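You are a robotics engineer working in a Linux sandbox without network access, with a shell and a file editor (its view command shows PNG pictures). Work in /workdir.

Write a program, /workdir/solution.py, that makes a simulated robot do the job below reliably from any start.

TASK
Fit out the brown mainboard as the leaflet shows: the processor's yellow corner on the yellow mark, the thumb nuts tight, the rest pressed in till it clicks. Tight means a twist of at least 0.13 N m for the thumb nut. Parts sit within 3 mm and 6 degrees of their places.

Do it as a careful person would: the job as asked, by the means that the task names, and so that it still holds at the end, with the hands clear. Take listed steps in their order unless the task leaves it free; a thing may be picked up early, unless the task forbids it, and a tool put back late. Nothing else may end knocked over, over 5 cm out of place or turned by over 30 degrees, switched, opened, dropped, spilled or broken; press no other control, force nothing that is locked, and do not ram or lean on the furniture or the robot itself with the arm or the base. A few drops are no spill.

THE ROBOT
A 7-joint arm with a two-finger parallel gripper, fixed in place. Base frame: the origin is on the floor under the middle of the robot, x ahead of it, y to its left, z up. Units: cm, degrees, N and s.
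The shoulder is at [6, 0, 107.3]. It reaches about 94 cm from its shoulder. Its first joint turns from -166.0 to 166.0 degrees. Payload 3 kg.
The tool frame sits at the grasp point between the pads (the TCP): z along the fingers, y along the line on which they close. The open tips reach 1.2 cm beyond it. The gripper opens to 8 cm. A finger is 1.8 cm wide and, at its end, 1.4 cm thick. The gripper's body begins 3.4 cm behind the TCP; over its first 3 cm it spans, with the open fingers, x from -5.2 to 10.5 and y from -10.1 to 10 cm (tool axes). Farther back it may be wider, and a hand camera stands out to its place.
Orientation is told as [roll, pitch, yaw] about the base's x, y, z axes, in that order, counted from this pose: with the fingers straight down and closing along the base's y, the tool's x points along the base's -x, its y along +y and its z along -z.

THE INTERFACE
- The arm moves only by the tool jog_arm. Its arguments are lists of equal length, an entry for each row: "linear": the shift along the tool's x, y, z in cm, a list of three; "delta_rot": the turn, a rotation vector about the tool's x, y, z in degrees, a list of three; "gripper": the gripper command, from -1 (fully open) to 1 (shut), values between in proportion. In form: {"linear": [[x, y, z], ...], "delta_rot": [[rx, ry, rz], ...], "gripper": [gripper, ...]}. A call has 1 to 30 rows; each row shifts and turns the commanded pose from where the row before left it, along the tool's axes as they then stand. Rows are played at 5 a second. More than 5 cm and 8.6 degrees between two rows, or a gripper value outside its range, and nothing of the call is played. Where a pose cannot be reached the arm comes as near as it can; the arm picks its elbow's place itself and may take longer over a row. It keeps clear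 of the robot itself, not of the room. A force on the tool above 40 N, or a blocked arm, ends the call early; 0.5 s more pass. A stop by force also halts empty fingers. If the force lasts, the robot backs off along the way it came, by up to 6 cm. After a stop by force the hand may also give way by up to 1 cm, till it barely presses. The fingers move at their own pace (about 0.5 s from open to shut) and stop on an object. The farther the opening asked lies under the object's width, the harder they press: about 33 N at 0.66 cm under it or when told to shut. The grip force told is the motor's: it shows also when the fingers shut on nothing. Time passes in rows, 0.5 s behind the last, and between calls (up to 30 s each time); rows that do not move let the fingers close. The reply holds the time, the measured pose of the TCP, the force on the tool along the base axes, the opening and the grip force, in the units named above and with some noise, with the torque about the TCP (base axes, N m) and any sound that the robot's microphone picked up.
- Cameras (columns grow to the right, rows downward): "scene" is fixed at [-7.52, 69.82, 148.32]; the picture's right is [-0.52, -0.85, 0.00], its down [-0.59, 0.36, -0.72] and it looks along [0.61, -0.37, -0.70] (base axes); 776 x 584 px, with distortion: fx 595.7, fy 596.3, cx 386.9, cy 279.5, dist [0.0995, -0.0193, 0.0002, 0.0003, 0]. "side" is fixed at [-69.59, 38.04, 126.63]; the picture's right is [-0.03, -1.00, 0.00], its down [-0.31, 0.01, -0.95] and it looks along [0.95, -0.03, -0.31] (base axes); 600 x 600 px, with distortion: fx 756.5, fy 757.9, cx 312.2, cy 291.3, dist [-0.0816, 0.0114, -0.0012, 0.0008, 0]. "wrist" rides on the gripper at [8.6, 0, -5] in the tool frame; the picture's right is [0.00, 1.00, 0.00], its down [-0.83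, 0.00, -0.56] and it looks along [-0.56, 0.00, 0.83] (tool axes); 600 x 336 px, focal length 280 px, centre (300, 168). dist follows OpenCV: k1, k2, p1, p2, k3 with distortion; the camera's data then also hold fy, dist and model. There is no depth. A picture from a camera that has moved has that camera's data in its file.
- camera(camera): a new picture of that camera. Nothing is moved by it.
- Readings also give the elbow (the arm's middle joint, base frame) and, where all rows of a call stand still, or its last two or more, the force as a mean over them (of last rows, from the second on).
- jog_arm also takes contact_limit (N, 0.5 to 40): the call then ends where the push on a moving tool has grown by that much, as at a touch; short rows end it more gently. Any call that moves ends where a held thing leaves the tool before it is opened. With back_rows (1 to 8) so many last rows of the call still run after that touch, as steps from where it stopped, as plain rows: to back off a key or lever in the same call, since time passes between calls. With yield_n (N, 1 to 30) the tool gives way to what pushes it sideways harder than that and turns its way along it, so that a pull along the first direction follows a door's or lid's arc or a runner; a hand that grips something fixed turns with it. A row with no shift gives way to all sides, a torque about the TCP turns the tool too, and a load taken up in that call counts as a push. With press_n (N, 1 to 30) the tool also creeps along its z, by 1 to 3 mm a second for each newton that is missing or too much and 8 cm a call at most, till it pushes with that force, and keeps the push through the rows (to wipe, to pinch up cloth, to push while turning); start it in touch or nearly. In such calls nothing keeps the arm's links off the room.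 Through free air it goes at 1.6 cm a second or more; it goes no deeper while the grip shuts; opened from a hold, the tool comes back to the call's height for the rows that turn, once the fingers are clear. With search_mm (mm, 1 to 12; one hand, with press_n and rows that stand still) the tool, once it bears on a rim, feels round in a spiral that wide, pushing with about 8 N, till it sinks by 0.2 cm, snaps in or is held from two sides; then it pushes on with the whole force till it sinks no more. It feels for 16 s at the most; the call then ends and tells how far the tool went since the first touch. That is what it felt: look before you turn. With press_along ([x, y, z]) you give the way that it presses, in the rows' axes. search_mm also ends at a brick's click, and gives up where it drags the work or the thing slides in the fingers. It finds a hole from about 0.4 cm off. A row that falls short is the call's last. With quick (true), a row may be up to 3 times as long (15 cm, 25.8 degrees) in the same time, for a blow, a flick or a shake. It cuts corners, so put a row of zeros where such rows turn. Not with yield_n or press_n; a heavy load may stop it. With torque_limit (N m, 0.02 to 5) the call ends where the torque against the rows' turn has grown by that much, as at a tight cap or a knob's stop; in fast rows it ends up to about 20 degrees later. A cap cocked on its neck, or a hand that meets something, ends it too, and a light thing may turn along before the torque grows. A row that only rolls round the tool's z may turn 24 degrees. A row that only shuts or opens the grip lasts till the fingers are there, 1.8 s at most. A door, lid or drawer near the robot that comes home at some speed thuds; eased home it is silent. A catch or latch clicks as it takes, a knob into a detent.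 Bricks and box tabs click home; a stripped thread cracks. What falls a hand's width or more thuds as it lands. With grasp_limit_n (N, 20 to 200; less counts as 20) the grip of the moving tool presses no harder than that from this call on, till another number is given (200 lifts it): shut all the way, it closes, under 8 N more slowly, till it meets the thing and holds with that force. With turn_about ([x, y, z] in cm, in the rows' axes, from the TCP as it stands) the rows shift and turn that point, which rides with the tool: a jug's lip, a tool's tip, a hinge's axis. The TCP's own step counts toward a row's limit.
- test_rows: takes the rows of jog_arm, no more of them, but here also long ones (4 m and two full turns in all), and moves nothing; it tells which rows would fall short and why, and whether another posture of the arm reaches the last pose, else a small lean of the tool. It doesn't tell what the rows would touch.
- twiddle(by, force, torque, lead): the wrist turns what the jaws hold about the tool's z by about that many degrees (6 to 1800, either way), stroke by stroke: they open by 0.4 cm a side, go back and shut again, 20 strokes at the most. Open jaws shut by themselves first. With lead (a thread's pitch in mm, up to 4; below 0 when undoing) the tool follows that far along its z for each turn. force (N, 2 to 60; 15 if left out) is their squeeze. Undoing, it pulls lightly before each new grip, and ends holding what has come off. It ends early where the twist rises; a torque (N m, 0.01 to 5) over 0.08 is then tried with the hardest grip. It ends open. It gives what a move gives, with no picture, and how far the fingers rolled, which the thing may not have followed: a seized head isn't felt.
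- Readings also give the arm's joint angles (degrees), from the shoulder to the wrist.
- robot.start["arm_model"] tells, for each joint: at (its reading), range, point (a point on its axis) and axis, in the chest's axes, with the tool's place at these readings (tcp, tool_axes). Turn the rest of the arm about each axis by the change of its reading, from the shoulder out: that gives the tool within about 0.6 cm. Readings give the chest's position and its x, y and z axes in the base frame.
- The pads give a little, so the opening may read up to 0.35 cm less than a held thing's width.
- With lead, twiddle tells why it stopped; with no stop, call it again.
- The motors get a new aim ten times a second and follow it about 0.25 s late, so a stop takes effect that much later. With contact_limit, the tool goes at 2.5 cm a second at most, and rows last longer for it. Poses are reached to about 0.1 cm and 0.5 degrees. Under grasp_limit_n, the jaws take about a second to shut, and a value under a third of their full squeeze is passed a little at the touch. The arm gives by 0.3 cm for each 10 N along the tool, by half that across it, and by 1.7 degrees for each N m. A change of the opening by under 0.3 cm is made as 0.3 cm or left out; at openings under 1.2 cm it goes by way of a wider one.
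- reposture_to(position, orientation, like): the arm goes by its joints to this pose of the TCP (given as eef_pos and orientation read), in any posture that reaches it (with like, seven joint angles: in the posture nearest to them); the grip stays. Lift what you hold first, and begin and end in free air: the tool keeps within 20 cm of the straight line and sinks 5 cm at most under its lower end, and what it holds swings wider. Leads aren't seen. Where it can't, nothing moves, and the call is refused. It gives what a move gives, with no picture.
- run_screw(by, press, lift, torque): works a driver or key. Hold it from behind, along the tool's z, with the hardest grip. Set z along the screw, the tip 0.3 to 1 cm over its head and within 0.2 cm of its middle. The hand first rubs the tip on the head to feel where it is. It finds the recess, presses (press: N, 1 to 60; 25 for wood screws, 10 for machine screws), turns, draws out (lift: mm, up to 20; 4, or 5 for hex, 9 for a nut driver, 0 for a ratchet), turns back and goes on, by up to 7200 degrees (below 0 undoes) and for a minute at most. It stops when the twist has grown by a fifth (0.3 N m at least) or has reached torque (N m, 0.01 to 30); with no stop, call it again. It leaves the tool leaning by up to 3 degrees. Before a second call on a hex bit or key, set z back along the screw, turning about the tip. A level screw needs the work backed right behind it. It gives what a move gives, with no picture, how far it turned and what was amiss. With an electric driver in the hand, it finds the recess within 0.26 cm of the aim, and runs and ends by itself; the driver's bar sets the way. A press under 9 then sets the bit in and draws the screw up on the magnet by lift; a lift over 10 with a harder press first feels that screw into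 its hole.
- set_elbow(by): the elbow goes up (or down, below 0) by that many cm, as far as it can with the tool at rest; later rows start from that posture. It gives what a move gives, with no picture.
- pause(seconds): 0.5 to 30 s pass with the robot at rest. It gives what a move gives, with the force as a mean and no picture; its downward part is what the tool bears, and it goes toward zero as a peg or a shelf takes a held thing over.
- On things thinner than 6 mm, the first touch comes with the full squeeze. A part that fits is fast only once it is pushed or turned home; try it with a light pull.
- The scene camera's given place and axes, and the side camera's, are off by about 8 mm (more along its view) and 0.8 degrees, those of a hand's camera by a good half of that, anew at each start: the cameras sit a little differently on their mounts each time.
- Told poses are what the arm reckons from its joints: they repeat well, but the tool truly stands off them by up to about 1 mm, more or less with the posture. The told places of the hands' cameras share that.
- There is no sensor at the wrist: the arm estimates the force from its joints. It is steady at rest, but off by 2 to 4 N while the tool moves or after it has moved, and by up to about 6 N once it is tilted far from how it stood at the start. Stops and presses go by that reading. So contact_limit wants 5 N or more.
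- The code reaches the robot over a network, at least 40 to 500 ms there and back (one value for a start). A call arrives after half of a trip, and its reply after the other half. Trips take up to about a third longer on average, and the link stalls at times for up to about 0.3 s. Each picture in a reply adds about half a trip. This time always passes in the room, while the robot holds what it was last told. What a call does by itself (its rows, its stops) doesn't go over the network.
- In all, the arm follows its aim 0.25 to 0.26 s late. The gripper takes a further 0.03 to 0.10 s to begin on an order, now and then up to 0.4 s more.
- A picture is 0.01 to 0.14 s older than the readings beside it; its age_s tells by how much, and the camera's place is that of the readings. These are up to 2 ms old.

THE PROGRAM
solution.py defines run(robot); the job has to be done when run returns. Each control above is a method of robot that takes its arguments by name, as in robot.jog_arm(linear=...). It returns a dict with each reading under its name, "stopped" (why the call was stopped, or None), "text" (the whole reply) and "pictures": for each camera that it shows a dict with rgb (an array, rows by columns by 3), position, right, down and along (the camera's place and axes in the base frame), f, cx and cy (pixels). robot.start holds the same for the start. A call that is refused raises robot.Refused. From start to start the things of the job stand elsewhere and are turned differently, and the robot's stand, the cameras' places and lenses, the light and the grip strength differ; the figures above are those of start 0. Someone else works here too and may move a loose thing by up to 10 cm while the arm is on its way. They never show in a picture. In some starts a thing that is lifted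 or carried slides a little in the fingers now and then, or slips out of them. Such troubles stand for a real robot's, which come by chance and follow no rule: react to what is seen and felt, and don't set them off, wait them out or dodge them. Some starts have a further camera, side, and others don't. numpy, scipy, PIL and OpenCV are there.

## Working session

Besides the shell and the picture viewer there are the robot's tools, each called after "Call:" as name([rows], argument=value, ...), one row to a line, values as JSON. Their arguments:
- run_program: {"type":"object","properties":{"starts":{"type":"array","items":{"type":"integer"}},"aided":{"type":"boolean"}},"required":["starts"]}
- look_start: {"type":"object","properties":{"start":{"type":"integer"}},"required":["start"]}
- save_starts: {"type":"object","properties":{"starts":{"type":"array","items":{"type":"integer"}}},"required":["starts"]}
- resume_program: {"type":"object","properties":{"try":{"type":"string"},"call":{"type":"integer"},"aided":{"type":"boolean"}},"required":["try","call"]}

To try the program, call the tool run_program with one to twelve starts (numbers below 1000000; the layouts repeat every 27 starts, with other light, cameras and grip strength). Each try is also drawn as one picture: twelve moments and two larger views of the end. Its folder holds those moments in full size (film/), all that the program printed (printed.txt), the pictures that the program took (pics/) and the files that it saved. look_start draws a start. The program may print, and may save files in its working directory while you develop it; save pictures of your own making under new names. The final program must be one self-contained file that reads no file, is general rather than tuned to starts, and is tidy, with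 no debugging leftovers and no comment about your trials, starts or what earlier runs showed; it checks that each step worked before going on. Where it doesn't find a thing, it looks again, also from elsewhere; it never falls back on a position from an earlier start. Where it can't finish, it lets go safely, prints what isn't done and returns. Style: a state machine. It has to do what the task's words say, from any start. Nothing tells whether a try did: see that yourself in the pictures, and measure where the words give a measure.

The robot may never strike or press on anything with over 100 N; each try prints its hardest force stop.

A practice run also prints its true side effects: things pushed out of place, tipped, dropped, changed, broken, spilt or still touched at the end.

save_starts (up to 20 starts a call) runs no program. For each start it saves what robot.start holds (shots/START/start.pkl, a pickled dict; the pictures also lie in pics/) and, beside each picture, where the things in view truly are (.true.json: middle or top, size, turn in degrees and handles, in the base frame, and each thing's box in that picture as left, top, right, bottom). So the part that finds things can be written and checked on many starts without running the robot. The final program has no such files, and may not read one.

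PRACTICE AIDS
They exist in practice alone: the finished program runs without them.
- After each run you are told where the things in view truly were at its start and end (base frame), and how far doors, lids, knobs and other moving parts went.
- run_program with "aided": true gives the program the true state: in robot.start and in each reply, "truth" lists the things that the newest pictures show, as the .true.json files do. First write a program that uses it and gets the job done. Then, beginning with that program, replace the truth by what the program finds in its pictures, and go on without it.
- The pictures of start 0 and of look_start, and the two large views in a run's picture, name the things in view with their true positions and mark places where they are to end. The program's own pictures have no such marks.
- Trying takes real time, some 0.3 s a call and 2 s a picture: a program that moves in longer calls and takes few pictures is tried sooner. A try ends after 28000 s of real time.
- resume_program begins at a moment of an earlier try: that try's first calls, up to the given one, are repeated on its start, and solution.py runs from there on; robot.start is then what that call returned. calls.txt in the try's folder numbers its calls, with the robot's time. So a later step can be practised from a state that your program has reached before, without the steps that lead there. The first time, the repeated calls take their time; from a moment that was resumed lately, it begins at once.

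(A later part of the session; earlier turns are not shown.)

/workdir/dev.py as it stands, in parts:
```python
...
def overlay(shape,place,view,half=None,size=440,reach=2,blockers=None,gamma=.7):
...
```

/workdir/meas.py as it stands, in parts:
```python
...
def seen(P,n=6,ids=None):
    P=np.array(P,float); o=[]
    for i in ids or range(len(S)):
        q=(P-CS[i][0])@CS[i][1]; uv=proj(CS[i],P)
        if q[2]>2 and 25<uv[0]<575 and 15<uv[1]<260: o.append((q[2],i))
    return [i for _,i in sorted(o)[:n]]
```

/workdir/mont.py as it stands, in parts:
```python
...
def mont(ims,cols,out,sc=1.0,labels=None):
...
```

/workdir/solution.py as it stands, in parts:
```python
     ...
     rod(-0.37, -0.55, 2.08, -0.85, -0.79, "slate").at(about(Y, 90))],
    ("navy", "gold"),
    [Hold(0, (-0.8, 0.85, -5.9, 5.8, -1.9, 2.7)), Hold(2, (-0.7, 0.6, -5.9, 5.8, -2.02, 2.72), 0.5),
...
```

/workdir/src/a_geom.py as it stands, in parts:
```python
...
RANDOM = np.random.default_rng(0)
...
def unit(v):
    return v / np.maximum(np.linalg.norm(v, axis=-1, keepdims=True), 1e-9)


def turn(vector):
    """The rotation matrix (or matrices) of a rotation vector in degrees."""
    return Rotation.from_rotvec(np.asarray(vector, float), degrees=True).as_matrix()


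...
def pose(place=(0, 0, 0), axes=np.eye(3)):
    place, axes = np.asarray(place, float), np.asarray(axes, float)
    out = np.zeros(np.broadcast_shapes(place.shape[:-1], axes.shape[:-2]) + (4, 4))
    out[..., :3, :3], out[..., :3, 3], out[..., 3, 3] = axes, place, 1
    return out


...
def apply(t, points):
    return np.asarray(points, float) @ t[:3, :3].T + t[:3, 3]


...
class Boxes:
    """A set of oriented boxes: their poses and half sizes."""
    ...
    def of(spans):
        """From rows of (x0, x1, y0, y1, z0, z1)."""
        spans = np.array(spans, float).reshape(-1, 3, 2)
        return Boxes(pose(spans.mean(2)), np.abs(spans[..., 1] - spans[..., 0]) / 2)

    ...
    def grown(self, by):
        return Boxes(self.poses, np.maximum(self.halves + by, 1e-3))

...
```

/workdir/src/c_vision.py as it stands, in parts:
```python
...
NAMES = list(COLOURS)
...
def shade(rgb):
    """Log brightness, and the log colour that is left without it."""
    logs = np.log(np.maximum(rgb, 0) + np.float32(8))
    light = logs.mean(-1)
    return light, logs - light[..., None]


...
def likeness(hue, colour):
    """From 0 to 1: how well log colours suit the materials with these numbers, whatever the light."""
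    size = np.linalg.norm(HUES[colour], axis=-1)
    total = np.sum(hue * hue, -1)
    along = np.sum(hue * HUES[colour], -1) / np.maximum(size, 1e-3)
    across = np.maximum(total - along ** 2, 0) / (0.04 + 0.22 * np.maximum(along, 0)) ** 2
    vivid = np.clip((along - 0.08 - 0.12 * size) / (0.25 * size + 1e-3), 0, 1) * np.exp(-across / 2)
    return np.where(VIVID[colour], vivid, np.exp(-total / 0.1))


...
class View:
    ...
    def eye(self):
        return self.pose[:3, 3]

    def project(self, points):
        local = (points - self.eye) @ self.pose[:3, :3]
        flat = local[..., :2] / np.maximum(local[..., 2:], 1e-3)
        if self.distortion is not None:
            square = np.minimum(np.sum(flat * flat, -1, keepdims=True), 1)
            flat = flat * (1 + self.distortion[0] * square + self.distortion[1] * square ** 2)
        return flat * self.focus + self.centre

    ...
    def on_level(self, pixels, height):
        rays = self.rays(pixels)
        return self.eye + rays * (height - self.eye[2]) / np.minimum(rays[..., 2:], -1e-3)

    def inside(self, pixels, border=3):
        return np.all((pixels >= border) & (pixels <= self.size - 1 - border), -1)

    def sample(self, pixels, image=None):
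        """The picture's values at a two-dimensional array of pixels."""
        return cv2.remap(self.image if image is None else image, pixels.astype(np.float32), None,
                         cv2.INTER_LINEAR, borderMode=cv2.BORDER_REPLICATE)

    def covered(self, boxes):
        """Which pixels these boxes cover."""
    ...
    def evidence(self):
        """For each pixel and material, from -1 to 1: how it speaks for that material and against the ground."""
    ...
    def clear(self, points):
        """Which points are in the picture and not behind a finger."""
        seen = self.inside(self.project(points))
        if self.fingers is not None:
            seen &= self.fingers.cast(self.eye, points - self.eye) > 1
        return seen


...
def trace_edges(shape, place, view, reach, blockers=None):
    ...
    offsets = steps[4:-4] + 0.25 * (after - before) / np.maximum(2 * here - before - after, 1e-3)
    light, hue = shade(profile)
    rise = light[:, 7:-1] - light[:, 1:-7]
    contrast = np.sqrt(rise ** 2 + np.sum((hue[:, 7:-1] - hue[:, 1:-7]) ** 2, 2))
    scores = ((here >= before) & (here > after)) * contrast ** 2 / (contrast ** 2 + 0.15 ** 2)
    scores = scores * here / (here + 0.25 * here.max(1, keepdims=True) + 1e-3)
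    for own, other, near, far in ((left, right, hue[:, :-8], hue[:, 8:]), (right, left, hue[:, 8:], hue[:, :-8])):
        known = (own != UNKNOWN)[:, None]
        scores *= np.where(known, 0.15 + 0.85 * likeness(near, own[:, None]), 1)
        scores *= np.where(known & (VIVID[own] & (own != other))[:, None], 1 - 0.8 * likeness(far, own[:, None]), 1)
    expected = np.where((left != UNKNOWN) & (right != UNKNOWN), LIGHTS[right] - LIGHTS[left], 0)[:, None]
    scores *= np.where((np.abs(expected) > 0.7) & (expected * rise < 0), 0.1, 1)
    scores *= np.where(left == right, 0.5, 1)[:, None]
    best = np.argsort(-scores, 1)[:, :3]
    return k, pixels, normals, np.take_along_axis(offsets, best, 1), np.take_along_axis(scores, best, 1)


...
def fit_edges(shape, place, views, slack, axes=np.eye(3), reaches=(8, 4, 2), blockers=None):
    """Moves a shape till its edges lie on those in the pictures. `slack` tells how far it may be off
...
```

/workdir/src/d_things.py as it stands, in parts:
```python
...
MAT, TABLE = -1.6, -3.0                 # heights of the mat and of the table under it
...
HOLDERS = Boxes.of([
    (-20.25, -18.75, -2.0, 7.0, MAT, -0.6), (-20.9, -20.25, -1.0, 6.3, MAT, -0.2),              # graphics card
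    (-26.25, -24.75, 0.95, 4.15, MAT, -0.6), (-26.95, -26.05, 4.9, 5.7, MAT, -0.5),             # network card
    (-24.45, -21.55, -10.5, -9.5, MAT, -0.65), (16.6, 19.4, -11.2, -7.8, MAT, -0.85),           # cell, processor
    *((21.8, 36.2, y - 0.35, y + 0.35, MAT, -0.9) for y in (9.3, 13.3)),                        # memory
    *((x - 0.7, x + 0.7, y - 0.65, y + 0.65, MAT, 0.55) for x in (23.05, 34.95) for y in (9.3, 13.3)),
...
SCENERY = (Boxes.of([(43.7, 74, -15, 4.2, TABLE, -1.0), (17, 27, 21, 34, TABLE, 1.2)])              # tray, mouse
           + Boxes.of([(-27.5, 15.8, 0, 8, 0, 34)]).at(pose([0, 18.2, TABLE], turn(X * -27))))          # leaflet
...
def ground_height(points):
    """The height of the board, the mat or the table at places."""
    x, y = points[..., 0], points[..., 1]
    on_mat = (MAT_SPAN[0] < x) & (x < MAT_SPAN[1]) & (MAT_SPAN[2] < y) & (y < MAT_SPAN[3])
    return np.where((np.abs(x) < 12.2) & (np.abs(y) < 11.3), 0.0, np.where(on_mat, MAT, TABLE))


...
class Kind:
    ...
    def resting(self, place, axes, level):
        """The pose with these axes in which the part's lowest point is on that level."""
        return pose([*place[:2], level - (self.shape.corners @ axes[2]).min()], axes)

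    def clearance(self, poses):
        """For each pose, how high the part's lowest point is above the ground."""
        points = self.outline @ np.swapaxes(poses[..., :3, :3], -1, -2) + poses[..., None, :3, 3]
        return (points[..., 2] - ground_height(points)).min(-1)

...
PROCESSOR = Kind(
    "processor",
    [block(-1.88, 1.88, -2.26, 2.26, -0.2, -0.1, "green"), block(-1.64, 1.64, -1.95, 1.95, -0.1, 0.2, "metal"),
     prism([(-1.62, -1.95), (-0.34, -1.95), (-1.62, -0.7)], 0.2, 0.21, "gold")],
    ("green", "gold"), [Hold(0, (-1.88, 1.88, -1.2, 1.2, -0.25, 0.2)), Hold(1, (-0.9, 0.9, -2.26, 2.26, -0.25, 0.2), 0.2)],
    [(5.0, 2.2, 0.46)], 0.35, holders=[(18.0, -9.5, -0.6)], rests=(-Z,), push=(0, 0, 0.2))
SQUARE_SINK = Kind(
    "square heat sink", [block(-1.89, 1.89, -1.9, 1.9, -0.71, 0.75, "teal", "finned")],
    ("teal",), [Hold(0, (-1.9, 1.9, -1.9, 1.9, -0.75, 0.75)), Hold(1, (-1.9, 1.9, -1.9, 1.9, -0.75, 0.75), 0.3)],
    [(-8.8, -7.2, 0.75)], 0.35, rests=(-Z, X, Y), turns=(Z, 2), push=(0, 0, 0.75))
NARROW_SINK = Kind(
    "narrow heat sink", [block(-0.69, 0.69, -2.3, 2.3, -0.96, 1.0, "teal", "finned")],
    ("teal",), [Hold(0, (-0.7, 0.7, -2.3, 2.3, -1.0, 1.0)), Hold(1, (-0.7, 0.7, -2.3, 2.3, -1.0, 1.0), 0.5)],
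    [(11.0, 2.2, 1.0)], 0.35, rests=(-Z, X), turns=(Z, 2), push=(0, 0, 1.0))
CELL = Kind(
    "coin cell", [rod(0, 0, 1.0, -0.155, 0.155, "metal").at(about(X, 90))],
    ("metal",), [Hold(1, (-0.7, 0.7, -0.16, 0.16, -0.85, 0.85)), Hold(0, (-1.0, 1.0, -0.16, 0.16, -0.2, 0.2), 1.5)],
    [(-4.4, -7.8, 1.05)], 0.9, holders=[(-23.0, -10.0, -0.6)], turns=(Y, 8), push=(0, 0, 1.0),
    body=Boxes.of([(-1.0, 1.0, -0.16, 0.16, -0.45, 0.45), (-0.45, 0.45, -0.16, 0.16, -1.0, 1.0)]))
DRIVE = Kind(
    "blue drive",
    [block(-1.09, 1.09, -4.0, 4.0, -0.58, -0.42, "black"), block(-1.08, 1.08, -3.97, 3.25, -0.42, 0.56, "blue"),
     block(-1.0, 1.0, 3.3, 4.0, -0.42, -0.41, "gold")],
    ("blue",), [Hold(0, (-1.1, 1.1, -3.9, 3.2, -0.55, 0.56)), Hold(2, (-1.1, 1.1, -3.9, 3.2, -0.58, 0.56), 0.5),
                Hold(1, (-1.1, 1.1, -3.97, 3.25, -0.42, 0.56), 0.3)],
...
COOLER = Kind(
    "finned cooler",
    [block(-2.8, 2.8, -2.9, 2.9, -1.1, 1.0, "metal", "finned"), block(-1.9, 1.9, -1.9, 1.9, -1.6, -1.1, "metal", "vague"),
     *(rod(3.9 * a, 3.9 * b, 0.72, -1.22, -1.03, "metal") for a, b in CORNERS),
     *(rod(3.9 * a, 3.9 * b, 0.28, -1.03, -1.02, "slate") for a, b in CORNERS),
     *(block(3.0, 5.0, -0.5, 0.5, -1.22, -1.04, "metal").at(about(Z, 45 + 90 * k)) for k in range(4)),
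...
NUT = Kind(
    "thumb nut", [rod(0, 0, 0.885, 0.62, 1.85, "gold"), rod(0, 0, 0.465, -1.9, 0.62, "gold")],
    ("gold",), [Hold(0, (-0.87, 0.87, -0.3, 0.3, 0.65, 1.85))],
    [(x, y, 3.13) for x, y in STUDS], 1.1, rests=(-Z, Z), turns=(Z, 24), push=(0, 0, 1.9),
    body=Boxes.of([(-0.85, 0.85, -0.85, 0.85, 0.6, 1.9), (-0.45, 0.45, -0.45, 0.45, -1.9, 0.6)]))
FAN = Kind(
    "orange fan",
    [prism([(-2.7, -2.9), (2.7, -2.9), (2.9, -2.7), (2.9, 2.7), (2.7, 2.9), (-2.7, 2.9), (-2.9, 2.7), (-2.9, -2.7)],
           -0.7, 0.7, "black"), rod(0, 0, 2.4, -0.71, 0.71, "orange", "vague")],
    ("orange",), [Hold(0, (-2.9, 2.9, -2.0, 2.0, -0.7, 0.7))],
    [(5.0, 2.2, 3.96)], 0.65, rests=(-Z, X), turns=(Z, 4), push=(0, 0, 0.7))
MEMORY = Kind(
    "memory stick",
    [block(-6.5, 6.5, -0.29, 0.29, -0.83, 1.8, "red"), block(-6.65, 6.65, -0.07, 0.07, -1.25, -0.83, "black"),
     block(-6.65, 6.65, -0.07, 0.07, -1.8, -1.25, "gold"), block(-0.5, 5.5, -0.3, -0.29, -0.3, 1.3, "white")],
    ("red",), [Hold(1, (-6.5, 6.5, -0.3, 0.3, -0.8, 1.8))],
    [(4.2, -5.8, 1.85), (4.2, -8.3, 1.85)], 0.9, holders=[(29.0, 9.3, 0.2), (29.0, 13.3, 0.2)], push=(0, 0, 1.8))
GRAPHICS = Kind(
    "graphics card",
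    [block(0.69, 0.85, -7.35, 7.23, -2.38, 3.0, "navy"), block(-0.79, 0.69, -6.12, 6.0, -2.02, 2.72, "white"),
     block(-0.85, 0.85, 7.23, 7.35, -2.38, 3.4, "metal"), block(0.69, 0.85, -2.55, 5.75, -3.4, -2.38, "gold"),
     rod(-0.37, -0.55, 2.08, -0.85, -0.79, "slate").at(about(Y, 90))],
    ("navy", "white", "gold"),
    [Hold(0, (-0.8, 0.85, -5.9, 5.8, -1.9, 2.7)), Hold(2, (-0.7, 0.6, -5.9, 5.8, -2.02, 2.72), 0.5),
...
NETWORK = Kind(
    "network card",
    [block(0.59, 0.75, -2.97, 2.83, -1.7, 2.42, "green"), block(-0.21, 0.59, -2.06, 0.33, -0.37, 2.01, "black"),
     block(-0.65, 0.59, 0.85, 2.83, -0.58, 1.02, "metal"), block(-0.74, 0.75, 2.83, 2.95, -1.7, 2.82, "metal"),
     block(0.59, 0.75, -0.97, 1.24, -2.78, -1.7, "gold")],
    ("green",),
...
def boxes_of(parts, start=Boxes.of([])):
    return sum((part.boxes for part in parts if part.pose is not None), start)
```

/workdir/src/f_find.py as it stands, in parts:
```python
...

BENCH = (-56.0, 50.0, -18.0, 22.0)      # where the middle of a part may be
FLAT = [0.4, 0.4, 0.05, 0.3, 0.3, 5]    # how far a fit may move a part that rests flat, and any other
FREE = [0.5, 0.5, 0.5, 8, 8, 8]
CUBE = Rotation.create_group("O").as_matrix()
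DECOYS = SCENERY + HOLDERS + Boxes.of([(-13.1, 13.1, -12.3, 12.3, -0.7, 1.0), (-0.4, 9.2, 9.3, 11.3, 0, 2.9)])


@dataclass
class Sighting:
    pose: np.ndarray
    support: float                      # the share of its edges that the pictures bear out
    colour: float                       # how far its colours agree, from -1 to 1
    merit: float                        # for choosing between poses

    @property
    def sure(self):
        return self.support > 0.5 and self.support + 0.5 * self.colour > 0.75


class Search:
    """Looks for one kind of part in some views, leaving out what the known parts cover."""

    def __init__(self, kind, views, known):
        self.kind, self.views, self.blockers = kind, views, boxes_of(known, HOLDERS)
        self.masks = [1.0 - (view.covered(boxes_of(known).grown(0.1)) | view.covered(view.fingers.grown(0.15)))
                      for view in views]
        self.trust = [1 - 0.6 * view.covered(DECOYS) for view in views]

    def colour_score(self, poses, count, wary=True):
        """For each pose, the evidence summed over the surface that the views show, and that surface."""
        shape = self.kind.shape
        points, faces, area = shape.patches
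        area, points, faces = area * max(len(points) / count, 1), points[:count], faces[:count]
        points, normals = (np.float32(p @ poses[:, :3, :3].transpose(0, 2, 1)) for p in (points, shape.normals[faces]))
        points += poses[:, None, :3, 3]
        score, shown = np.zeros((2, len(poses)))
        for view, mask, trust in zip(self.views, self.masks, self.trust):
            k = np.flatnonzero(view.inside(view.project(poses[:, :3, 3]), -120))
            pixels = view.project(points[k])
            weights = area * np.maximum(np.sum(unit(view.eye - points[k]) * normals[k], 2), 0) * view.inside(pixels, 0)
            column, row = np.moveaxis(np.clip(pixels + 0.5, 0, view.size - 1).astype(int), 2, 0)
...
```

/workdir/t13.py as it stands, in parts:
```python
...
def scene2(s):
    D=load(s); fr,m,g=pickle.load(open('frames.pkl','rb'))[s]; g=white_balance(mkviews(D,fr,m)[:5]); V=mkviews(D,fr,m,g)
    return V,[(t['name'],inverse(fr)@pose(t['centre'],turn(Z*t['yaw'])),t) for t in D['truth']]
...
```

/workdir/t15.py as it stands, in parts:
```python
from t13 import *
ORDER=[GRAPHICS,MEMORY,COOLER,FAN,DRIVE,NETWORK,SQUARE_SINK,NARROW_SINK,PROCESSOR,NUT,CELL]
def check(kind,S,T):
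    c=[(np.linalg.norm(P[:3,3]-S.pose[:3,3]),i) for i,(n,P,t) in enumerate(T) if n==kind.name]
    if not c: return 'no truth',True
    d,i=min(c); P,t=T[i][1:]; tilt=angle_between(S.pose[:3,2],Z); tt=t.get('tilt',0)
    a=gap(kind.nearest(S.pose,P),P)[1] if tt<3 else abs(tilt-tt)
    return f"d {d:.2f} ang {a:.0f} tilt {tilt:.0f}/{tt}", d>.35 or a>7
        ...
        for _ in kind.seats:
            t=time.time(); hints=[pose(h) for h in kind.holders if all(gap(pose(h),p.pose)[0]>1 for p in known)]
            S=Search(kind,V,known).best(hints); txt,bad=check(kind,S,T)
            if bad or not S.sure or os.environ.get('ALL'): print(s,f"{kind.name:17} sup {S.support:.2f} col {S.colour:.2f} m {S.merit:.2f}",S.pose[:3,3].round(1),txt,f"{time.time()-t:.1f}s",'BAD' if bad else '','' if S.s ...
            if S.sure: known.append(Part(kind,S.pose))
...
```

View /workdir/view/m.jpg

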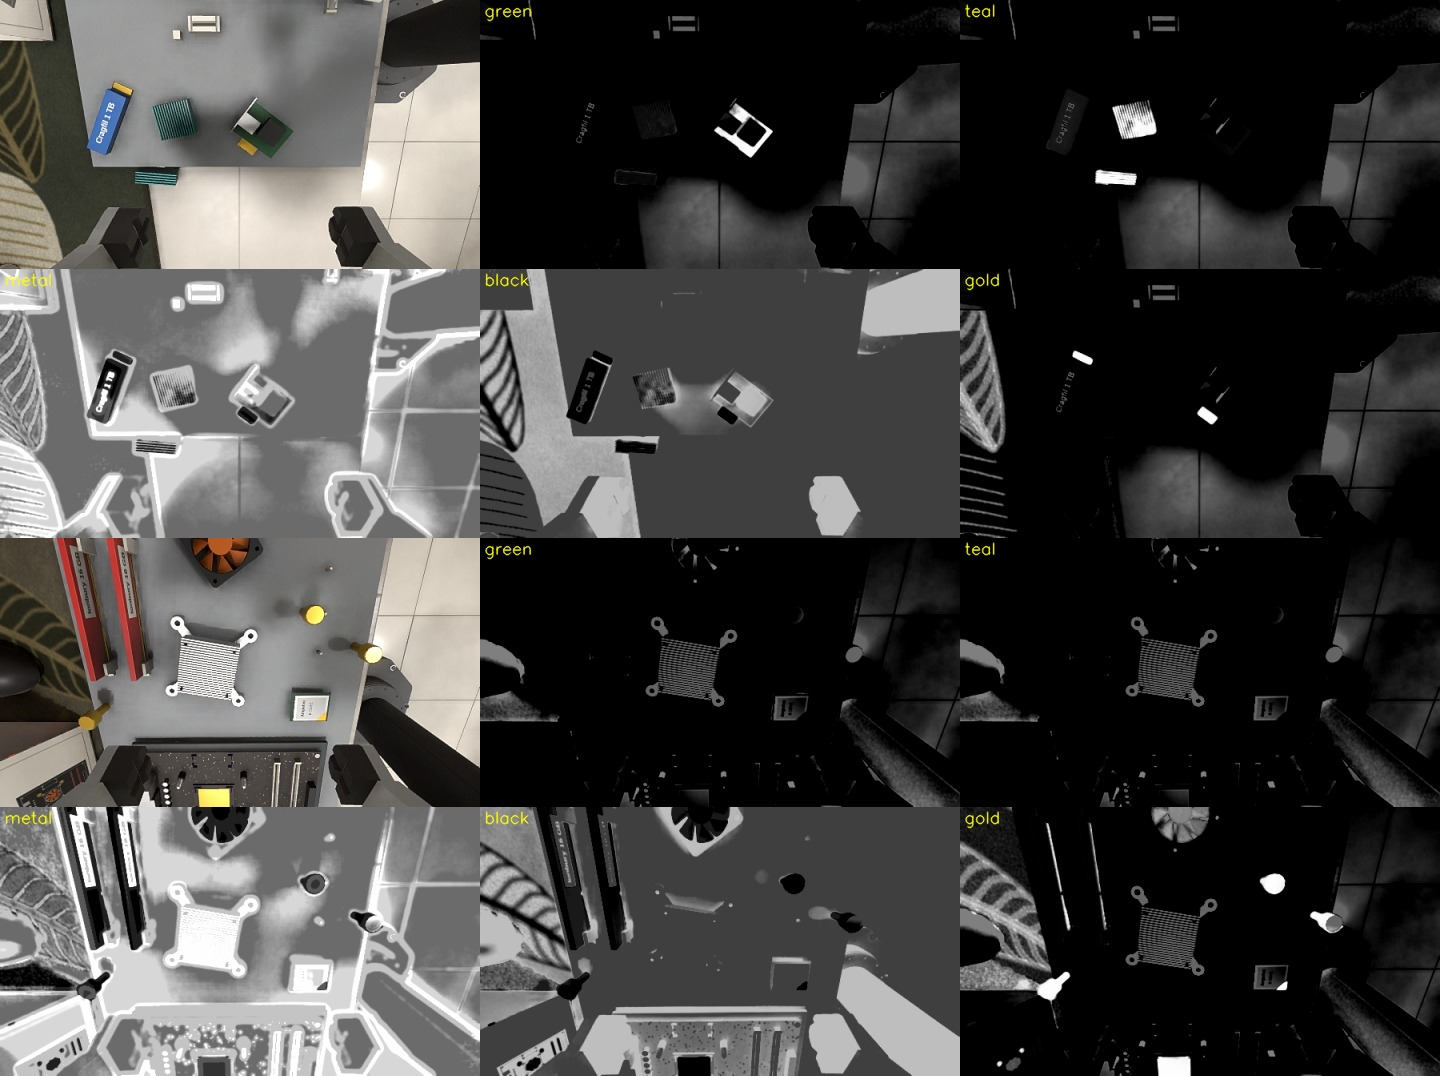

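```bash
cd /workdir && python - <<'EOF'
p='/workdir/src/f_find.py'; s=open(p).read()
a=s.index('BENCH = (')
s=s[:a]+'''BENCH = (-56.0, 50.0, -18.0, 22.0)      # where the middle of a part may be
FLAT = [0.4, 0.4, 0.05, 0.3, 0.3, 5]    # how far a fit may move a part that rests flat, and any other
FREE = [0.5, 0.5, 0.5, 8, 8, 8]
CUBE = Rotation.create_group("O").as_matrix()
DECOYS = SCENERY + HOLDERS + Boxes.of([(-13.1, 13.1, -12.3, 12.3, -0.7, 1.0), (-0.4, 9.2, 9.3, 11.3, 0, 2.9)])


@dataclass
class Sighting:
    pose: np.ndarray
    flat: bool = False                  # it rests squarely on the ground or in a holder
    support: float = 0.0                # the share of its edges that the pictures bear out
    colour: float = 0.0                 # how far its colours agree, from -1 to 1
    merit: float = -1.0                 # for choosing between poses

    @property
    def sure(self):
        return self.support > 0.45 and self.support + 0.5 * self.colour > 0.7


class Search:
    """Looks for one kind of part in some views, leaving out what the known parts cover."""

    def __init__(self, kind, views, known):
        self.kind, self.views, self.blockers = kind, views, boxes_of(known, HOLDERS)
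        self.masks = [1.0 - (view.covered(boxes_of(known).grown(0.1)) | view.covered(view.fingers.grown(0.15)))
                      for view in views]
        self.trust = [1 - 0.6 * view.covered(DECOYS) for view in views]

    def colour_score(self, poses, count, rough=False):
        """For each pose, the evidence summed over the surface that the views show, and that surface."""
        shape = self.kind.shape
        points, faces, area = shape.patches
        area, points, faces = area * max(len(points) / count, 1), points[:count], faces[:count]
        points, normals = (np.float32(p @ poses[:, :3, :3].transpose(0, 2, 1)) for p in (points, shape.normals[faces]))
        points += poses[:, None, :3, 3]
        score, shown = np.zeros((2, len(poses)))
        for view, mask, trust in zip(self.views, self.masks, self.trust):
            k = np.flatnonzero(view.inside(view.project(poses[:, :3, 3]), -120))
            pixels = view.project(points[k])
            weights = area * np.maximum(np.sum(unit(view.eye - points[k]) * normals[k], 2), 0) * view.inside(pixels, 0)
            column, row = np.moveaxis(np.clip(pixels + 0.5, 0, view.size - 1).astype(int), 2, 0)
            weights *= mask[row, column]
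            values = view.evidence[row, column, shape.colours[faces]]
            if rough:
                values = np.where(values > 0, values * trust[row, column], 0.6 * values)
            score[k] += np.sum(weights * values, 1)
            shown[k] += weights.sum(1)
        return score, shown

    def rating(self, poses, count):
        """The colour score, less what speaks against a part's being there."""
        x, y = poses[:, :2, 3].T
        lift = np.minimum(self.kind.clearance(poses), 6)
        score = self.colour_score(poses, count, rough=True)[0]
        score -= np.abs(score) * (0.02 * np.abs(lift) + 0.15 * np.maximum(-0.15 - lift, 0))
        return np.where((BENCH[0] < x) & (x < BENCH[1]) & (BENCH[2] < y) & (y < BENCH[3]), score, -np.inf)

    def proposals(self, count, flat):
        """Poses on the ground that put one of the part's key colours on a pixel of that colour."""
        kind, out = self.kind, [np.zeros((0, 4, 4))]
        points, faces, _ = kind.shape.patches
        for key, (view, mask, trust) in itertools.product(kind.keys, zip(self.views, self.masks, self.trust)):
            chance = (np.maximum(view.evidence[..., NAMES.index(key)] - 0.4, 0) * mask * trust ** 2).ravel()
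            n = int(min(count / len(kind.keys) / len(self.views), 20 * chance.sum()))
            if n:
                pixels = np.array(np.divmod(RANDOM.choice(len(chance), n, p=chance / chance.sum()), view.size[0])).T
                axes = CUBE[RANDOM.integers(24, size=n)] if flat else Rotation.random(n, RANDOM).as_matrix()
                axes[:n // 4] = np.eye(3)
                axes = turn(Z * RANDOM.uniform(0, 360, (n, 1))) @ axes
                spots = RANDOM.choice(points[kind.shape.colours[faces] == NAMES.index(key)], n)
                spots = (axes @ spots[..., None])[..., 0]
                level, low = np.full(n, MAT), (kind.outline @ axes[:, 2].T).min(0)
                for _ in range(2):
                    places = view.on_level(pixels[:, ::-1], (level - low + spots[:, 2])[:, None]) - spots
                    level = ground_height(places)
                out.append(pose(places, axes))
        return np.concatenate(out)

    def distinct(self, poses, count, most, share=-np.inf):
        """The best poses, down to a share of the top rating, leaving out those that are like a better one."""
        scores = self.rating(poses, count)
        order, kept = np.argsort(-scores)[:1500], []
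        while len(order) and len(kept) < most and scores[order[0]] > share * abs(scores.max()):
            kept.append(order[0])
            twins = (poses[order[0]] @ self.kind.twins)[:, :3, :3].reshape(-1, 9)
            cosine = ((poses[order, :3, :3].reshape(-1, 9) @ twins.T).max(1) - 1) / 2
            apart = np.linalg.norm(poses[order, :3, 3] - poses[order[0], :3, 3], axis=1)
            order = order[(apart > 0.35 * self.kind.radius) | (cosine < np.cos(np.radians(30)))]
        return poses[kept]

    def climb(self, poses, flat):
        """Moves each pose by ever smaller random steps to where its colours agree best."""
        free = np.repeat([0.3 + 0.1 * self.kind.radius, 16], 3) * ([1, 1, 0, 0, 0, 1] if flat else 1)
        tries = 16 if flat else 36
        for size in np.geomspace(1.2, 0.12, 10 if len(poses) else 0):
            steps = RANDOM.normal(size=(len(poses), tries, 6)) * free * size * np.linspace(0, 1, tries)[:, None] ** 0.5
            turns = turn(steps[..., 3:].reshape(-1, 3)).reshape(-1, tries, 3, 3)
            tried = pose(poses[:, None, :3, 3] + steps[..., :3], turns @ poses[:, None, :3, :3])
            poses = tried[np.arange(len(poses)), self.rating(tried.reshape(-1, 4, 4), 160).reshape(-1, tries).argmax(1)]
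        return poses

    def candidates(self, flat):
        """The poses that suit the colours best, with those of the first one's other turns that do as well."""
        poses = self.climb(self.distinct(self.proposals(5000, flat), 80, 16), flat)
        for first in self.distinct(poses, 600, 1):
            others = pose(first[:3, 3], first[:3, :3] @ CUBE)
            if flat:
                others = np.array([self.kind.resting(first[:3, 3], t[:3, :3], ground_height(first[:3, 3])) for t in others])
            poses = np.concatenate([poses, self.climb(self.distinct(others, 200, 12), flat)])
        return self.distinct(poses, 600, 8 if flat else 5, 0.6)

    def fin_score(self, place):
        """From -1 to 1: whether the pictures show stripes on just those faces where the fins are seen."""
        shape, score, total = self.kind.shape, 0.0, 1e-6
        points, faces, _ = shape.patches
        points, normals = points[shape.finned[faces]], shape.normals[faces[shape.finned[faces]]]
        points = points * (1 - 0.2 * (1 - np.abs(normals)))
        for view, normal in itertools.product(self.views, np.r_[np.eye(3), -np.eye(3)]):
            on_face = apply(place, points[normals @ normal > 0.9][:200])
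            on_face = on_face[view.clear(on_face)]
            sight = view.eye - place[:3, 3]
            facing = unit(sight) @ place[:3, :3] @ normal
            if len(on_face) > 10 and facing > 0.2:
                across, along = (np.mean(np.abs(np.subtract(*(
                    shade(view.sample(view.project(on_face + s * 0.08 * axis)[None]))[0] for s in (1, -1)))))
                    for axis in place[:3, :3].T[np.abs(normal) < 0.5])
                stripes = (across - along) / (across + along + 0.08)
                weight = len(on_face) * facing / (sight @ sight)
                score += weight * (-abs(stripes) if abs(normal[0]) > 0.5 or normal[2] < -0.5 else stripes)
                total += weight
        return score / total

    def judge(self, place, flat, favour=0.0):
        """Fits the part's edges from a pose, and tells how well all agrees there."""
        views = [view for view in self.views if view.inside(view.project(place[:3, 3]), -40)]
        views = sorted(views, key=lambda view: np.linalg.norm(view.eye - place[:3, 3]))[:4]
        if not views:
            return Sighting(place)
        fit = fit_edges(self.kind.shape, place, views, FLAT if flat else FREE, reaches=(6, 3, 2), blockers=self.blockers)
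        (score,), (shown,) = self.colour_score(fit.pose[None], 1500)
        support, colour = fit.support * fit.count / (fit.count + 3), score / (shown + 0.5)
        fins = self.fin_score(fit.pose) if self.kind.shape.finned.any() else 0.0
        merit = support + 0.8 * colour + 0.6 * fins + 0.1 * flat + 0.03 * place[2, 2] + favour
        return Sighting(fit.pose, flat, support, colour, merit)

    def best(self, hints=()):
        """The likeliest sighting. Hints are sightings that may still hold."""
        found = [self.judge(hint.pose, hint.flat, 0.15) for hint in hints]
        for flat in (True, False):
            found += [self.judge(place, flat) for place in self.candidates(flat)]
        return max(found, key=lambda sighting: sighting.merit, default=Sighting(np.eye(4)))
'''
open(p,'w').write(s)
p='/workdir/src/c_vision.py'; s=open(p).read()
s=s.replace("0.15 + 0.85 * likeness(near","0.25 + 0.75 * likeness(near")
open(p,'w').write(s)
p='/workdir/t15.py'; s=open(p).read()
s=s.replace("hints=[pose(h) for","hints=[Sighting(pose(h),True) for").replace("if tt<3 else abs(tilt-tt)","if tt<3 and kind is not NUT else abs(tilt-tt)").replace("S.pose[:3,3].round(1),txt","S.pose[:3,3].round(1),'flat' if S.flat else 'free',txt")
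open(p,'w').write(s)
EOF
export OMP_NUM_THREADS=1; (python t15.py 0 1 2 3 7 12 > /tmp/a.txt 2>&1 &) ; python t15.py 13 17 18 22 24 26 > /tmp/b.txt 2>&1; sleep 8; cat /tmp/a.txt /tmp/b.txt
```

```text
0 square heat sink  sup 0.70 col 0.65 m 1.19 [-42.2   2.7  -0.8] free d 10.82 ang 104 tilt 61/0 2.5s BAD 
0 narrow heat sink  sup 0.38 col 0.39 m 0.80 [-30.8  -0.9   0.7] flat d 12.71 ang 0 tilt 90/90 2.4s BAD UNSURE
0 processor         sup 0.47 col 0.44 m 1.09 [17.9 -9.5 -0.6] flat d 0.06 ang 0 tilt 0/0 2.4s  UNSURE
0 took 33
1 graphics card     sup 0.56 col 0.61 m 1.14 [-19.3  10.   -0.8] flat d 2.28 ang 16 tilt 90/74 3.5s BAD 
1 square heat sink  sup 0.72 col 0.84 m 1.09 [-24.8  10.3   0.1] free d 19.58 ang 128 tilt 128/0 2.1s BAD 
1 narrow heat sink  sup 0.42 col 0.37 m 0.80 [-38.3  -3.3   0.7] flat d 19.59 ang 90 tilt 90/0 1.9s BAD UNSURE
1 took 32
2 square heat sink  sup 0.79 col 0.78 m 1.37 [-42.9   3.1  -1. ] free d 7.19 ang 129 tilt 121/0 1.9s BAD 
2 narrow heat sink  sup 0.38 col 0.40 m 0.76 [-40.   -3.3  -0.9] free d 7.66 ang 44 tilt 46/90 1.8s BAD UNSURE
2 took 32
3 thumb nut         sup 0.66 col 0.77 m 1.26 [ 10.7 -14.9  -0. ] free d 0.55 ang 118 tilt 118/0 1.7s BAD 
3 took 32
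7 square heat sink  sup 0.67 col 0.82 m 1.08 [-38.5  11.5   1. ] free d 15.67 ang 65 tilt 62/0 1.9s BAD 
7 narrow heat sink  sup 0.30 col 0.12 m 0.51 [-39.6  -4.   -0.6] flat d 16.69 ang 42 tilt 0/0 1.8s BAD UNSURE
7 took 31
12 graphics card     sup 0.53 col 0.41 m 0.83 [-21.5   6.9   1.1] free d 0.52 ang 36 tilt 132/96 4.0s BAD 
12 square heat sink  sup 0.85 col 0.59 m 1.62 [-37.2  -4.3  -1.2] free d 0.35 ang 5 tilt 5/0 2.0s BAD 
12 took 32
13 network card      sup 0.79 col 0.71 m 1.36 [-26.8   5.1  -0.6] free d 0.42 ang 2 tilt 77/75 2.0s BAD 
13 took 31
17 graphics card     sup 0.32 col 0.51 m 0.82 [21.3 -0.   5.8] flat d 43.01 ang 83 tilt 90/7 4.1s BAD UNSURE
17 square heat sink  sup 0.65 col 0.74 m 1.18 [-41.8  10.9  -0.4] free d 11.30 ang 79 tilt 61/0 2.0s BAD 
17 narrow heat sink  sup 0.37 col 0.13 m 0.67 [-38.1   0.5   0.7] flat d 11.81 ang 0 tilt 90/90 1.9s BAD UNSURE
17 took 32
18 processor         sup 0.49 col 0.41 m 1.09 [18.  -9.4 -0.6] flat d 0.13 ang 0 tilt 0/0 2.4s  UNSURE
18 thumb nut         sup 0.67 col 0.72 m 1.27 [42.9 -2.6 -1.6] free d 0.15 ang 9 tilt 42/51 1.4s BAD 
18 took 32
22 narrow heat sink  sup 0.78 col 0.47 m 1.54 [-42.8   9.2  -2.2] free d 0.88 ang 23 tilt 29/6 1.7s BAD 
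22 took 32
24 took 31
26 network card      sup 0.66 col 0.02 m 0.78 [-39.   -0.6  -0.8] flat d 0.17 ang 0 tilt 90/90 2.1s  UNSURE
26 processor         sup 0.47 col 0.41 m 1.07 [17.9 -9.5 -0.6] flat d 0.17 ang 0 tilt 0/0 2.1s  UNSURE
26 thumb nut         sup 0.27 col 0.94 m 1.12 [5.9 2.  0.9] flat d 13.54 ang 90 tilt 90/0 1.7s BAD UNSURE
26 thumb nut         sup 0.28 col 0.94 m 1.13 [5.9 2.  0.9] flat d 13.51 ang 90 tilt 90/0 1.9s BAD UNSURE
26 took 31
```

```bash
cd /workdir && cat > t17.py <<'EOF'
from t15 import *
ims=[];L=[]
for a in sys.argv[1:]:
    s,name=a.split(':'); s=int(s); kind=globals()[name]
    V,T=scene2(s); V=[v for v in V if v.tag in 'LR']
    se=Search(kind,V,[]); P,t=[(P,t) for n,P,t in T if n==kind.name][0]
    F=[se.judge(p,f) for f in(True,False) for p in se.candidates(f)]; F.sort(key=lambda S:-S.merit)
    if t.get('tilt',0)<10: F=[se.judge(P,t.get('tilt',0)<3)]+F
    print(a,P[:3,3],t.get('tilt'))
    for S in F[:5]: print('   ',S.flat,S.pose[:3,3].round(1),S.pose[2,:3].round(1),f"sup {S.support:.2f} col {S.colour:.2f} m {S.merit:.2f} fins {se.fin_score(S.pose) if kind.shape.finned.any() else 0:.2f}",se.rating(S.pose[None],600),se.colour_score(S.pose[None],600)[1])
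    for S in F[:2]:
        for v in sorted(V[:3] if S.pose[0,3]<0 else V[3:],key=lambda v:np.linalg.norm(v.project(S.pose[:3,3])-[300,150]))[:2]: ims.append(overlay(kind.shape,S.pose,v,size=380)); L.append(a)
mont(ims,4,'view/m.jpg',1,L)
EOF
OMP_NUM_THREADS=1 python t17.py 0:SQUARE_SINK 7:SQUARE_SINK 17:GRAPHICS 12:GRAPHICS 1:GRAPHICS
```

```text
0:SQUARE_SINK [-31.733  -0.184  -0.938] 0
    True [-31.6  -0.   -1. ] [-0.  0.  1.] sup 0.70 col 0.02 m 1.14 fins 0.50 [4.648] [46.785]
    False [-42.2   2.7  -0.8] [-0.9  0.1  0.5] sup 0.71 col 0.65 m 1.20 fins -0.07 [9.781] [13.64]
    False [-42.3   2.7  -1. ] [-0.1  0.9  0.5] sup 0.63 col 0.73 m 1.17 fins -0.10 [10.968] [13.974]
    False [-42.    2.9  -0.5] [-0.8  0.3 -0.5] sup 0.65 col 0.67 m 1.09 fins -0.12 [9.408] [12.702]
    True [-31.6  -0.1  -0.9] [ 0. -0.  1.] sup 0.63 col 0.02 m 1.07 fins 0.50 [8.136] [46.803]
7:SQUARE_SINK [-39.967  -4.03   -0.886] 0
    True [-39.9  -4.   -0.9] [ 0. -0.  1.] sup 0.73 col 0.04 m 1.04 fins 0.25 [7.491] [35.026]
    False [-38.2  12.1   0.8] [-0.   0.8 -0.6] sup 0.73 col 0.85 m 1.15 fins -0.40 [15.048] [17.555]
    False [-38.3  12.2   0.5] [-0.8 -0.  -0.6] sup 0.69 col 0.88 m 1.11 fins -0.45 [14.99] [16.286]
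    False [-38.2  12.1   0.4] [-0.9  0.   0.4] sup 0.71 col 0.79 m 1.08 fins -0.45 [15.077] [17.919]
    False [-38.4  12.1   0.6] [-0.1  0.8  0.6] sup 0.62 col 0.84 m 1.06 fins -0.42 [16.265] [18.145]
17:GRAPHICS [-21.468   2.474   1.949] 7
    False [-21.4   2.4   1.8] [ 0.1 -0.   1. ] sup 0.81 col 0.72 m 1.41 fins 0.00 [52.757] [86.501]
    True [-21.5   1.9   1.8] [0. 0. 1.] sup 0.45 col 0.68 m 1.12 fins 0.00 [45.753] [76.999]
    True [21.9 -0.2  5.8] [-0. -1. -0.] sup 0.34 col 0.48 m 0.82 fins 0.00 [48.338] [100.952]
    True [22.9  0.1  5.8] [ 0. -1. -0.] sup 0.34 col 0.43 m 0.79 fins 0.00 [52.652] [121.1]
    True [21.8 -0.5  5.7] [ 0. -1.  0.] sup 0.30 col 0.38 m 0.71 fins 0.00 [46.614] [122.651]
12:GRAPHICS [-21.651   6.784   0.572] 96
    True [-21.1   7.9  -0.7] [ 1. -0.  0.] sup 0.39 col 0.42 m 0.83 fins 0.00 [72.374] [186.008]
    False [-22.4   6.6   2.3] [ 0.9  0.3 -0.1] sup 0.50 col 0.35 m 0.78 fins 0.00 [61.149] [191.425]
    True [-21.4   6.7  -0.7] [ 1. -0.  0.] sup 0.40 col 0.24 m 0.69 fins 0.00 [42.296] [185.915]
    False [-22.6   7.7   3. ] [ 0.6  0.3 -0.8] sup 0.50 col 0.26 m 0.68 fins 0.00 [47.586] [193.886]
    False [-19.8   2.2   1. ] [-0.8  0.1 -0.6] sup 0.30 col 0.25 m 0.48 fins 0.00 [41.023] [193.857]
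1:GRAPHICS [-20.404   8.6     0.669] 74
    True [-19.5   9.4  -0.8] [ 1. -0.  0.] sup 0.57 col 0.68 m 1.21 fins 0.00 [71.53] [118.559]
    True [23.   0.5  5.8] [ 0. -1.  0.] sup 0.34 col 0.37 m 0.74 fins 0.00 [45.659] [115.039]
    False [22.8  2.1  6.3] [-0.  -0.9  0.4] sup 0.28 col 0.40 m 0.62 fins 0.00 [45.983] [113.722]
    False [22.   1.9  5. ] [-0.6  0.7  0.2] sup 0.26 col 0.24 m 0.47 fins 0.00 [42.553] [148.599]
    True [19.8  3.9 -0.8] [-1.  0.  0.] sup 0.16 col 0.20 m 0.42 fins 0.00 [48.841] [188.946]
```

View /workdir/view/m.jpg

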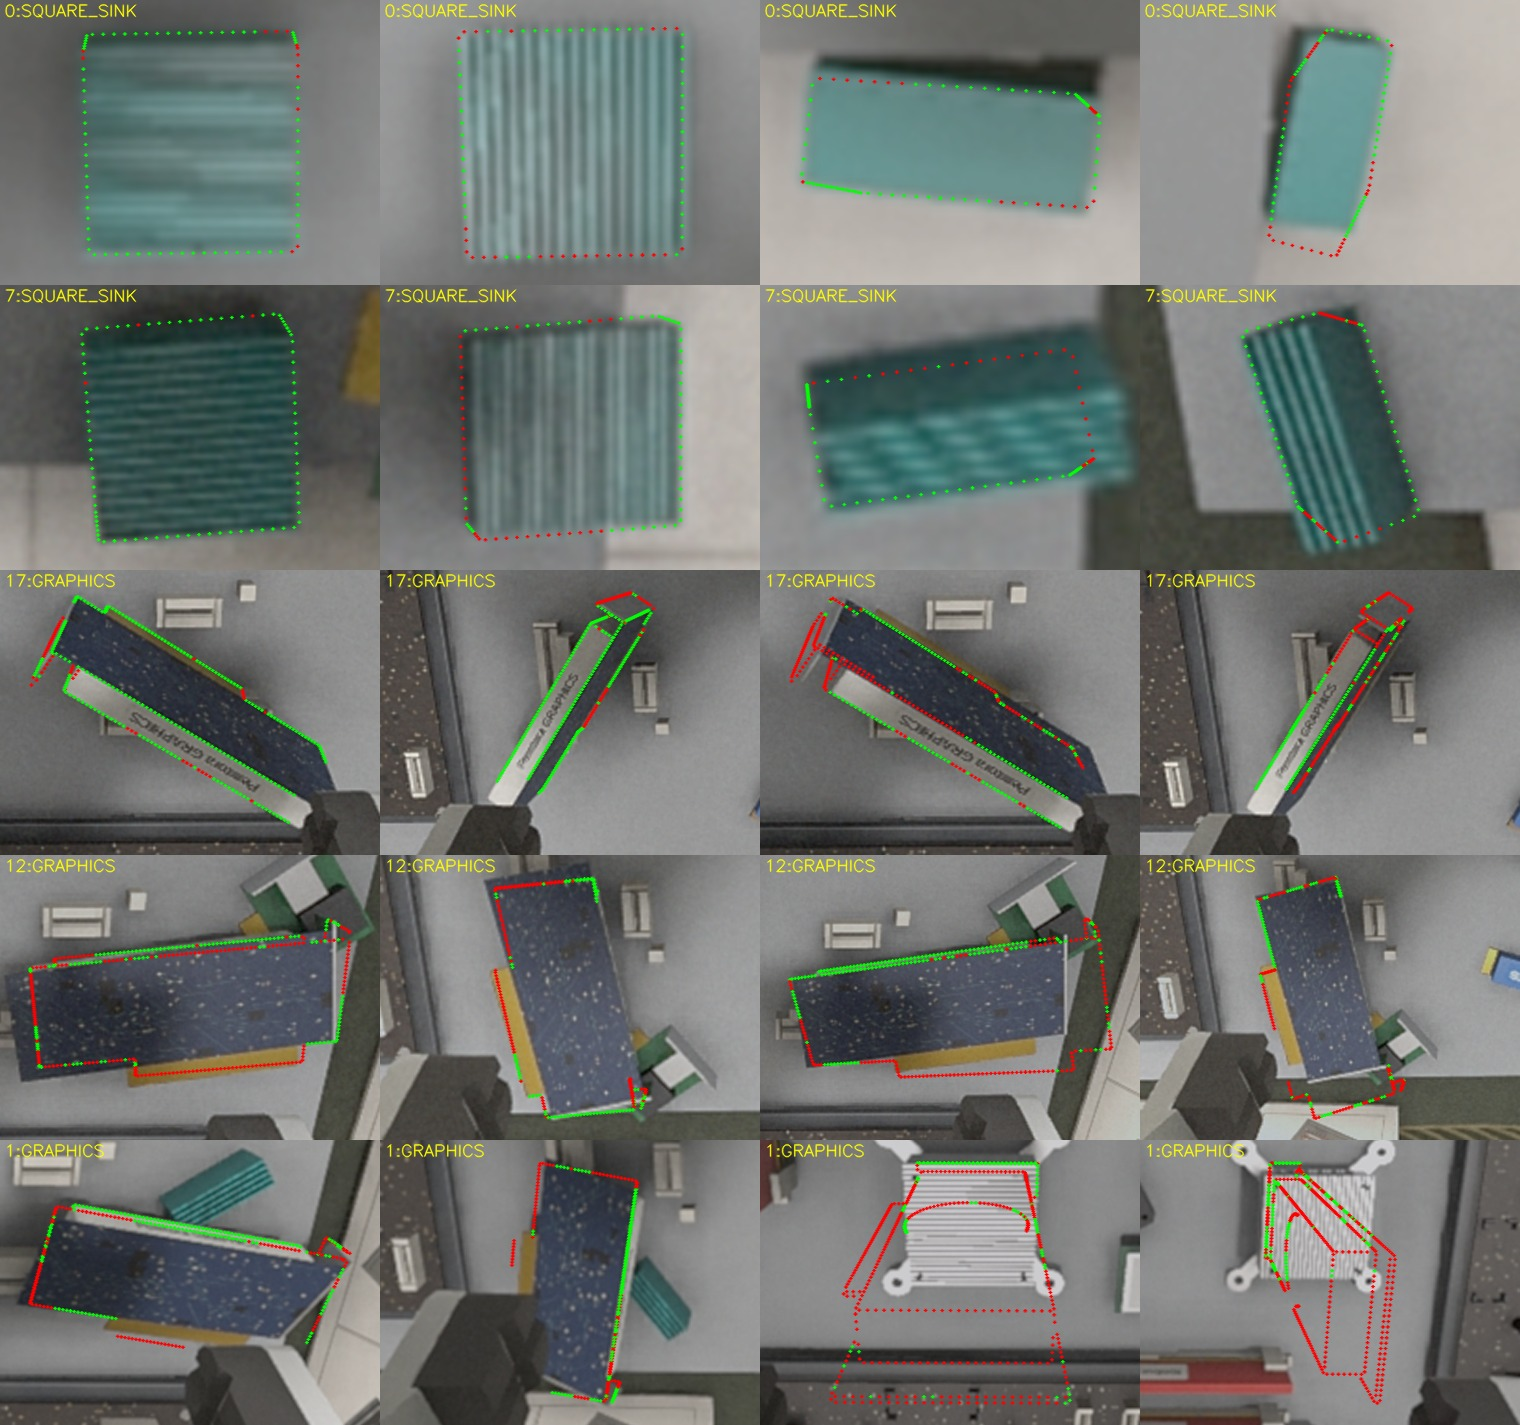

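```bash
cd /workdir && python - <<'EOF'
p='/workdir/src/c_vision.py'; s=open(p).read()
s=s.replace("vivid = np.clip((along - 0.08 - 0.12 * size) / (0.25 * size + 1e-3), 0, 1)","vivid = np.clip((along + 0.02) / (0.05 + 0.2 * size ** 2) - 1, 0, 1)")
open(p,'w').write(s)
p='/workdir/src/d_things.py'; s=open(p).read()
s=s.replace('("navy", "white", "gold"),','("navy", "gold"),')
open(p,'w').write(s)
p='/workdir/src/f_find.py'; s=open(p).read()
a=s.index('    def climb'); b=s.index('    def fin_score')
s=s[:a]+'''    def climb(self, poses, flat):
        """Moves each pose to where its colours agree best, by random steps whose spread follows the good ones."""
        free = np.repeat([0.4 + 0.1 * self.kind.radius, 16], 3) * ([1, 1, 0, 0, 0, 1] if flat else 1)
        tries, rounds = (16, 9) if flat else (36, 16)
        spread, each = np.tile(np.eye(6), (len(poses), 1, 1)), np.arange(len(poses))[:, None]
        for _ in range(rounds if len(poses) else 0):
            draws = RANDOM.normal(size=(len(poses), tries, 6)) @ np.linalg.cholesky(spread).transpose(0, 2, 1)
            draws[:, 0] = 0
            steps = draws * free
            turns = turn(steps[..., 3:].reshape(-1, 3)).reshape(-1, tries, 3, 3)
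            tried = pose(poses[:, None, :3, 3] + steps[..., :3], turns @ poses[:, None, :3, :3])
            good = np.argsort(-self.rating(tried.reshape(-1, 4, 4), 160).reshape(-1, tries), 1)[:, :tries // 4]
            poses, draws = tried[each[:, 0], good[:, 0]], draws[each, good]
            spread = 0.35 * spread + 0.5 * draws.transpose(0, 2, 1) @ draws / good.shape[1]
        return poses

    def candidates(self, flat, seeds):
        """The poses that suit the colours best, with those of the first one's other turns that do as well."""
        poses = self.climb(np.concatenate([self.distinct(self.proposals(5000, flat), 80, 16 if flat else 8), seeds]), flat)
        for first in self.distinct(poses, 600, 1):
            others = pose(first[:3, 3], first[:3, :3] @ CUBE)
            if flat:
                others = np.array([self.kind.resting(first[:3, 3], t[:3, :3], ground_height(first[:3, 3])) for t in others])
            poses = np.concatenate([poses, self.climb(self.distinct(others, 200, 12 if flat else 6), flat)])
        return self.distinct(poses, 600, 8 if flat else 5, 0.55)

'''+s[b:]
a=s.index('    def best(')
s=s[:a]+'''    def best(self, hints=()):
        """The likeliest sighting. Hints are sightings that may still hold."""
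        flat = self.candidates(True, np.zeros((0, 4, 4)))
        free = self.candidates(False, np.concatenate([flat[:4], np.reshape([hint.pose for hint in hints], (-1, 4, 4))]))
        found = [self.judge(hint.pose, hint.flat, 0.12) for hint in hints]
        found += [self.judge(place, True) for place in flat] + [self.judge(place, False) for place in free]
        return max(found, key=lambda sighting: sighting.merit, default=Sighting(np.eye(4)))
'''
s=s.replace("reaches=(6, 3, 2), blockers=self.blockers","reaches=(6, 3, 2) if flat else (8, 5, 3, 2),\n                        blockers=self.blockers")
s=s.replace("merit = support + 0.8 * colour + 0.6 * fins + 0.1 * flat + 0.03 * place[2, 2] + favour","merit = support + 0.6 * colour + 0.5 * fins + 0.15 * np.log(shown + 0.5) + 0.12 * flat + 0.03 * place[2, 2] + favour")
open(p,'w').write(s)
p='/workdir/t15.py'; s=open(p).read()
s=s.replace("ORDER=[GRAPHICS,MEMORY,COOLER,FAN,DRIVE,NETWORK,SQUARE_SINK,NARROW_SINK,PROCESSOR,NUT,CELL]","ORDER=[FAN,MEMORY,DRIVE,COOLER,SQUARE_SINK,NARROW_SINK,GRAPHICS,NETWORK,PROCESSOR,NUT,CELL]")
open(p,'w').write(s)
EOF
cat > par.sh <<'EOF'
export OMP_NUM_THREADS=1; python $1 0 1 2 3 7 12 > /tmp/a.txt 2>&1 & python $1 13 17 18 22 24 26 > /tmp/b.txt 2>&1; wait; cat /tmp/a.txt /tmp/b.txt
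EOF
sh par.sh t15.py
```

```text
0 narrow heat sink  sup 0.85 col 0.79 m 1.80 [-42.5   3.   -1.7] free d 0.63 ang 50 tilt 40/90 2.2s BAD 
0 took 34
1 took 33
2 took 33
3 took 33
7 square heat sink  sup 0.84 col 0.41 m 1.55 [-39.9  -4.   -0.9] flat d 0.07 ang 180 tilt 180/0 2.2s BAD 
7 took 34
12 took 34
13 network card      sup 0.78 col 0.78 m 1.91 [-26.8   5.1  -0.6] free d 0.42 ang 2 tilt 77/75 2.0s BAD 
13 took 32
17 narrow heat sink  sup 0.75 col 0.77 m 1.87 [-42.4  11.6  -2.3] flat d 0.56 ang 0 tilt 90/90 1.6s BAD 
17 took 33
18 took 33
22 narrow heat sink  sup 0.80 col 0.66 m 1.93 [-42.6   9.1  -1.8] free d 0.60 ang 31 tilt 37/6 1.7s BAD 
22 took 33
24 coin cell         sup 0.29 col 0.75 m 1.20 [ 27.5 -17.9  -2.8] flat d 51.15 ang 87 tilt 90/3 2.1s BAD UNSURE
24 took 34
26 thumb nut         sup 0.25 col 0.90 m 1.27 [6.4 2.1 0.9] flat d 13.13 ang 90 tilt 90/0 2.1s BAD UNSURE
26 took 32
```

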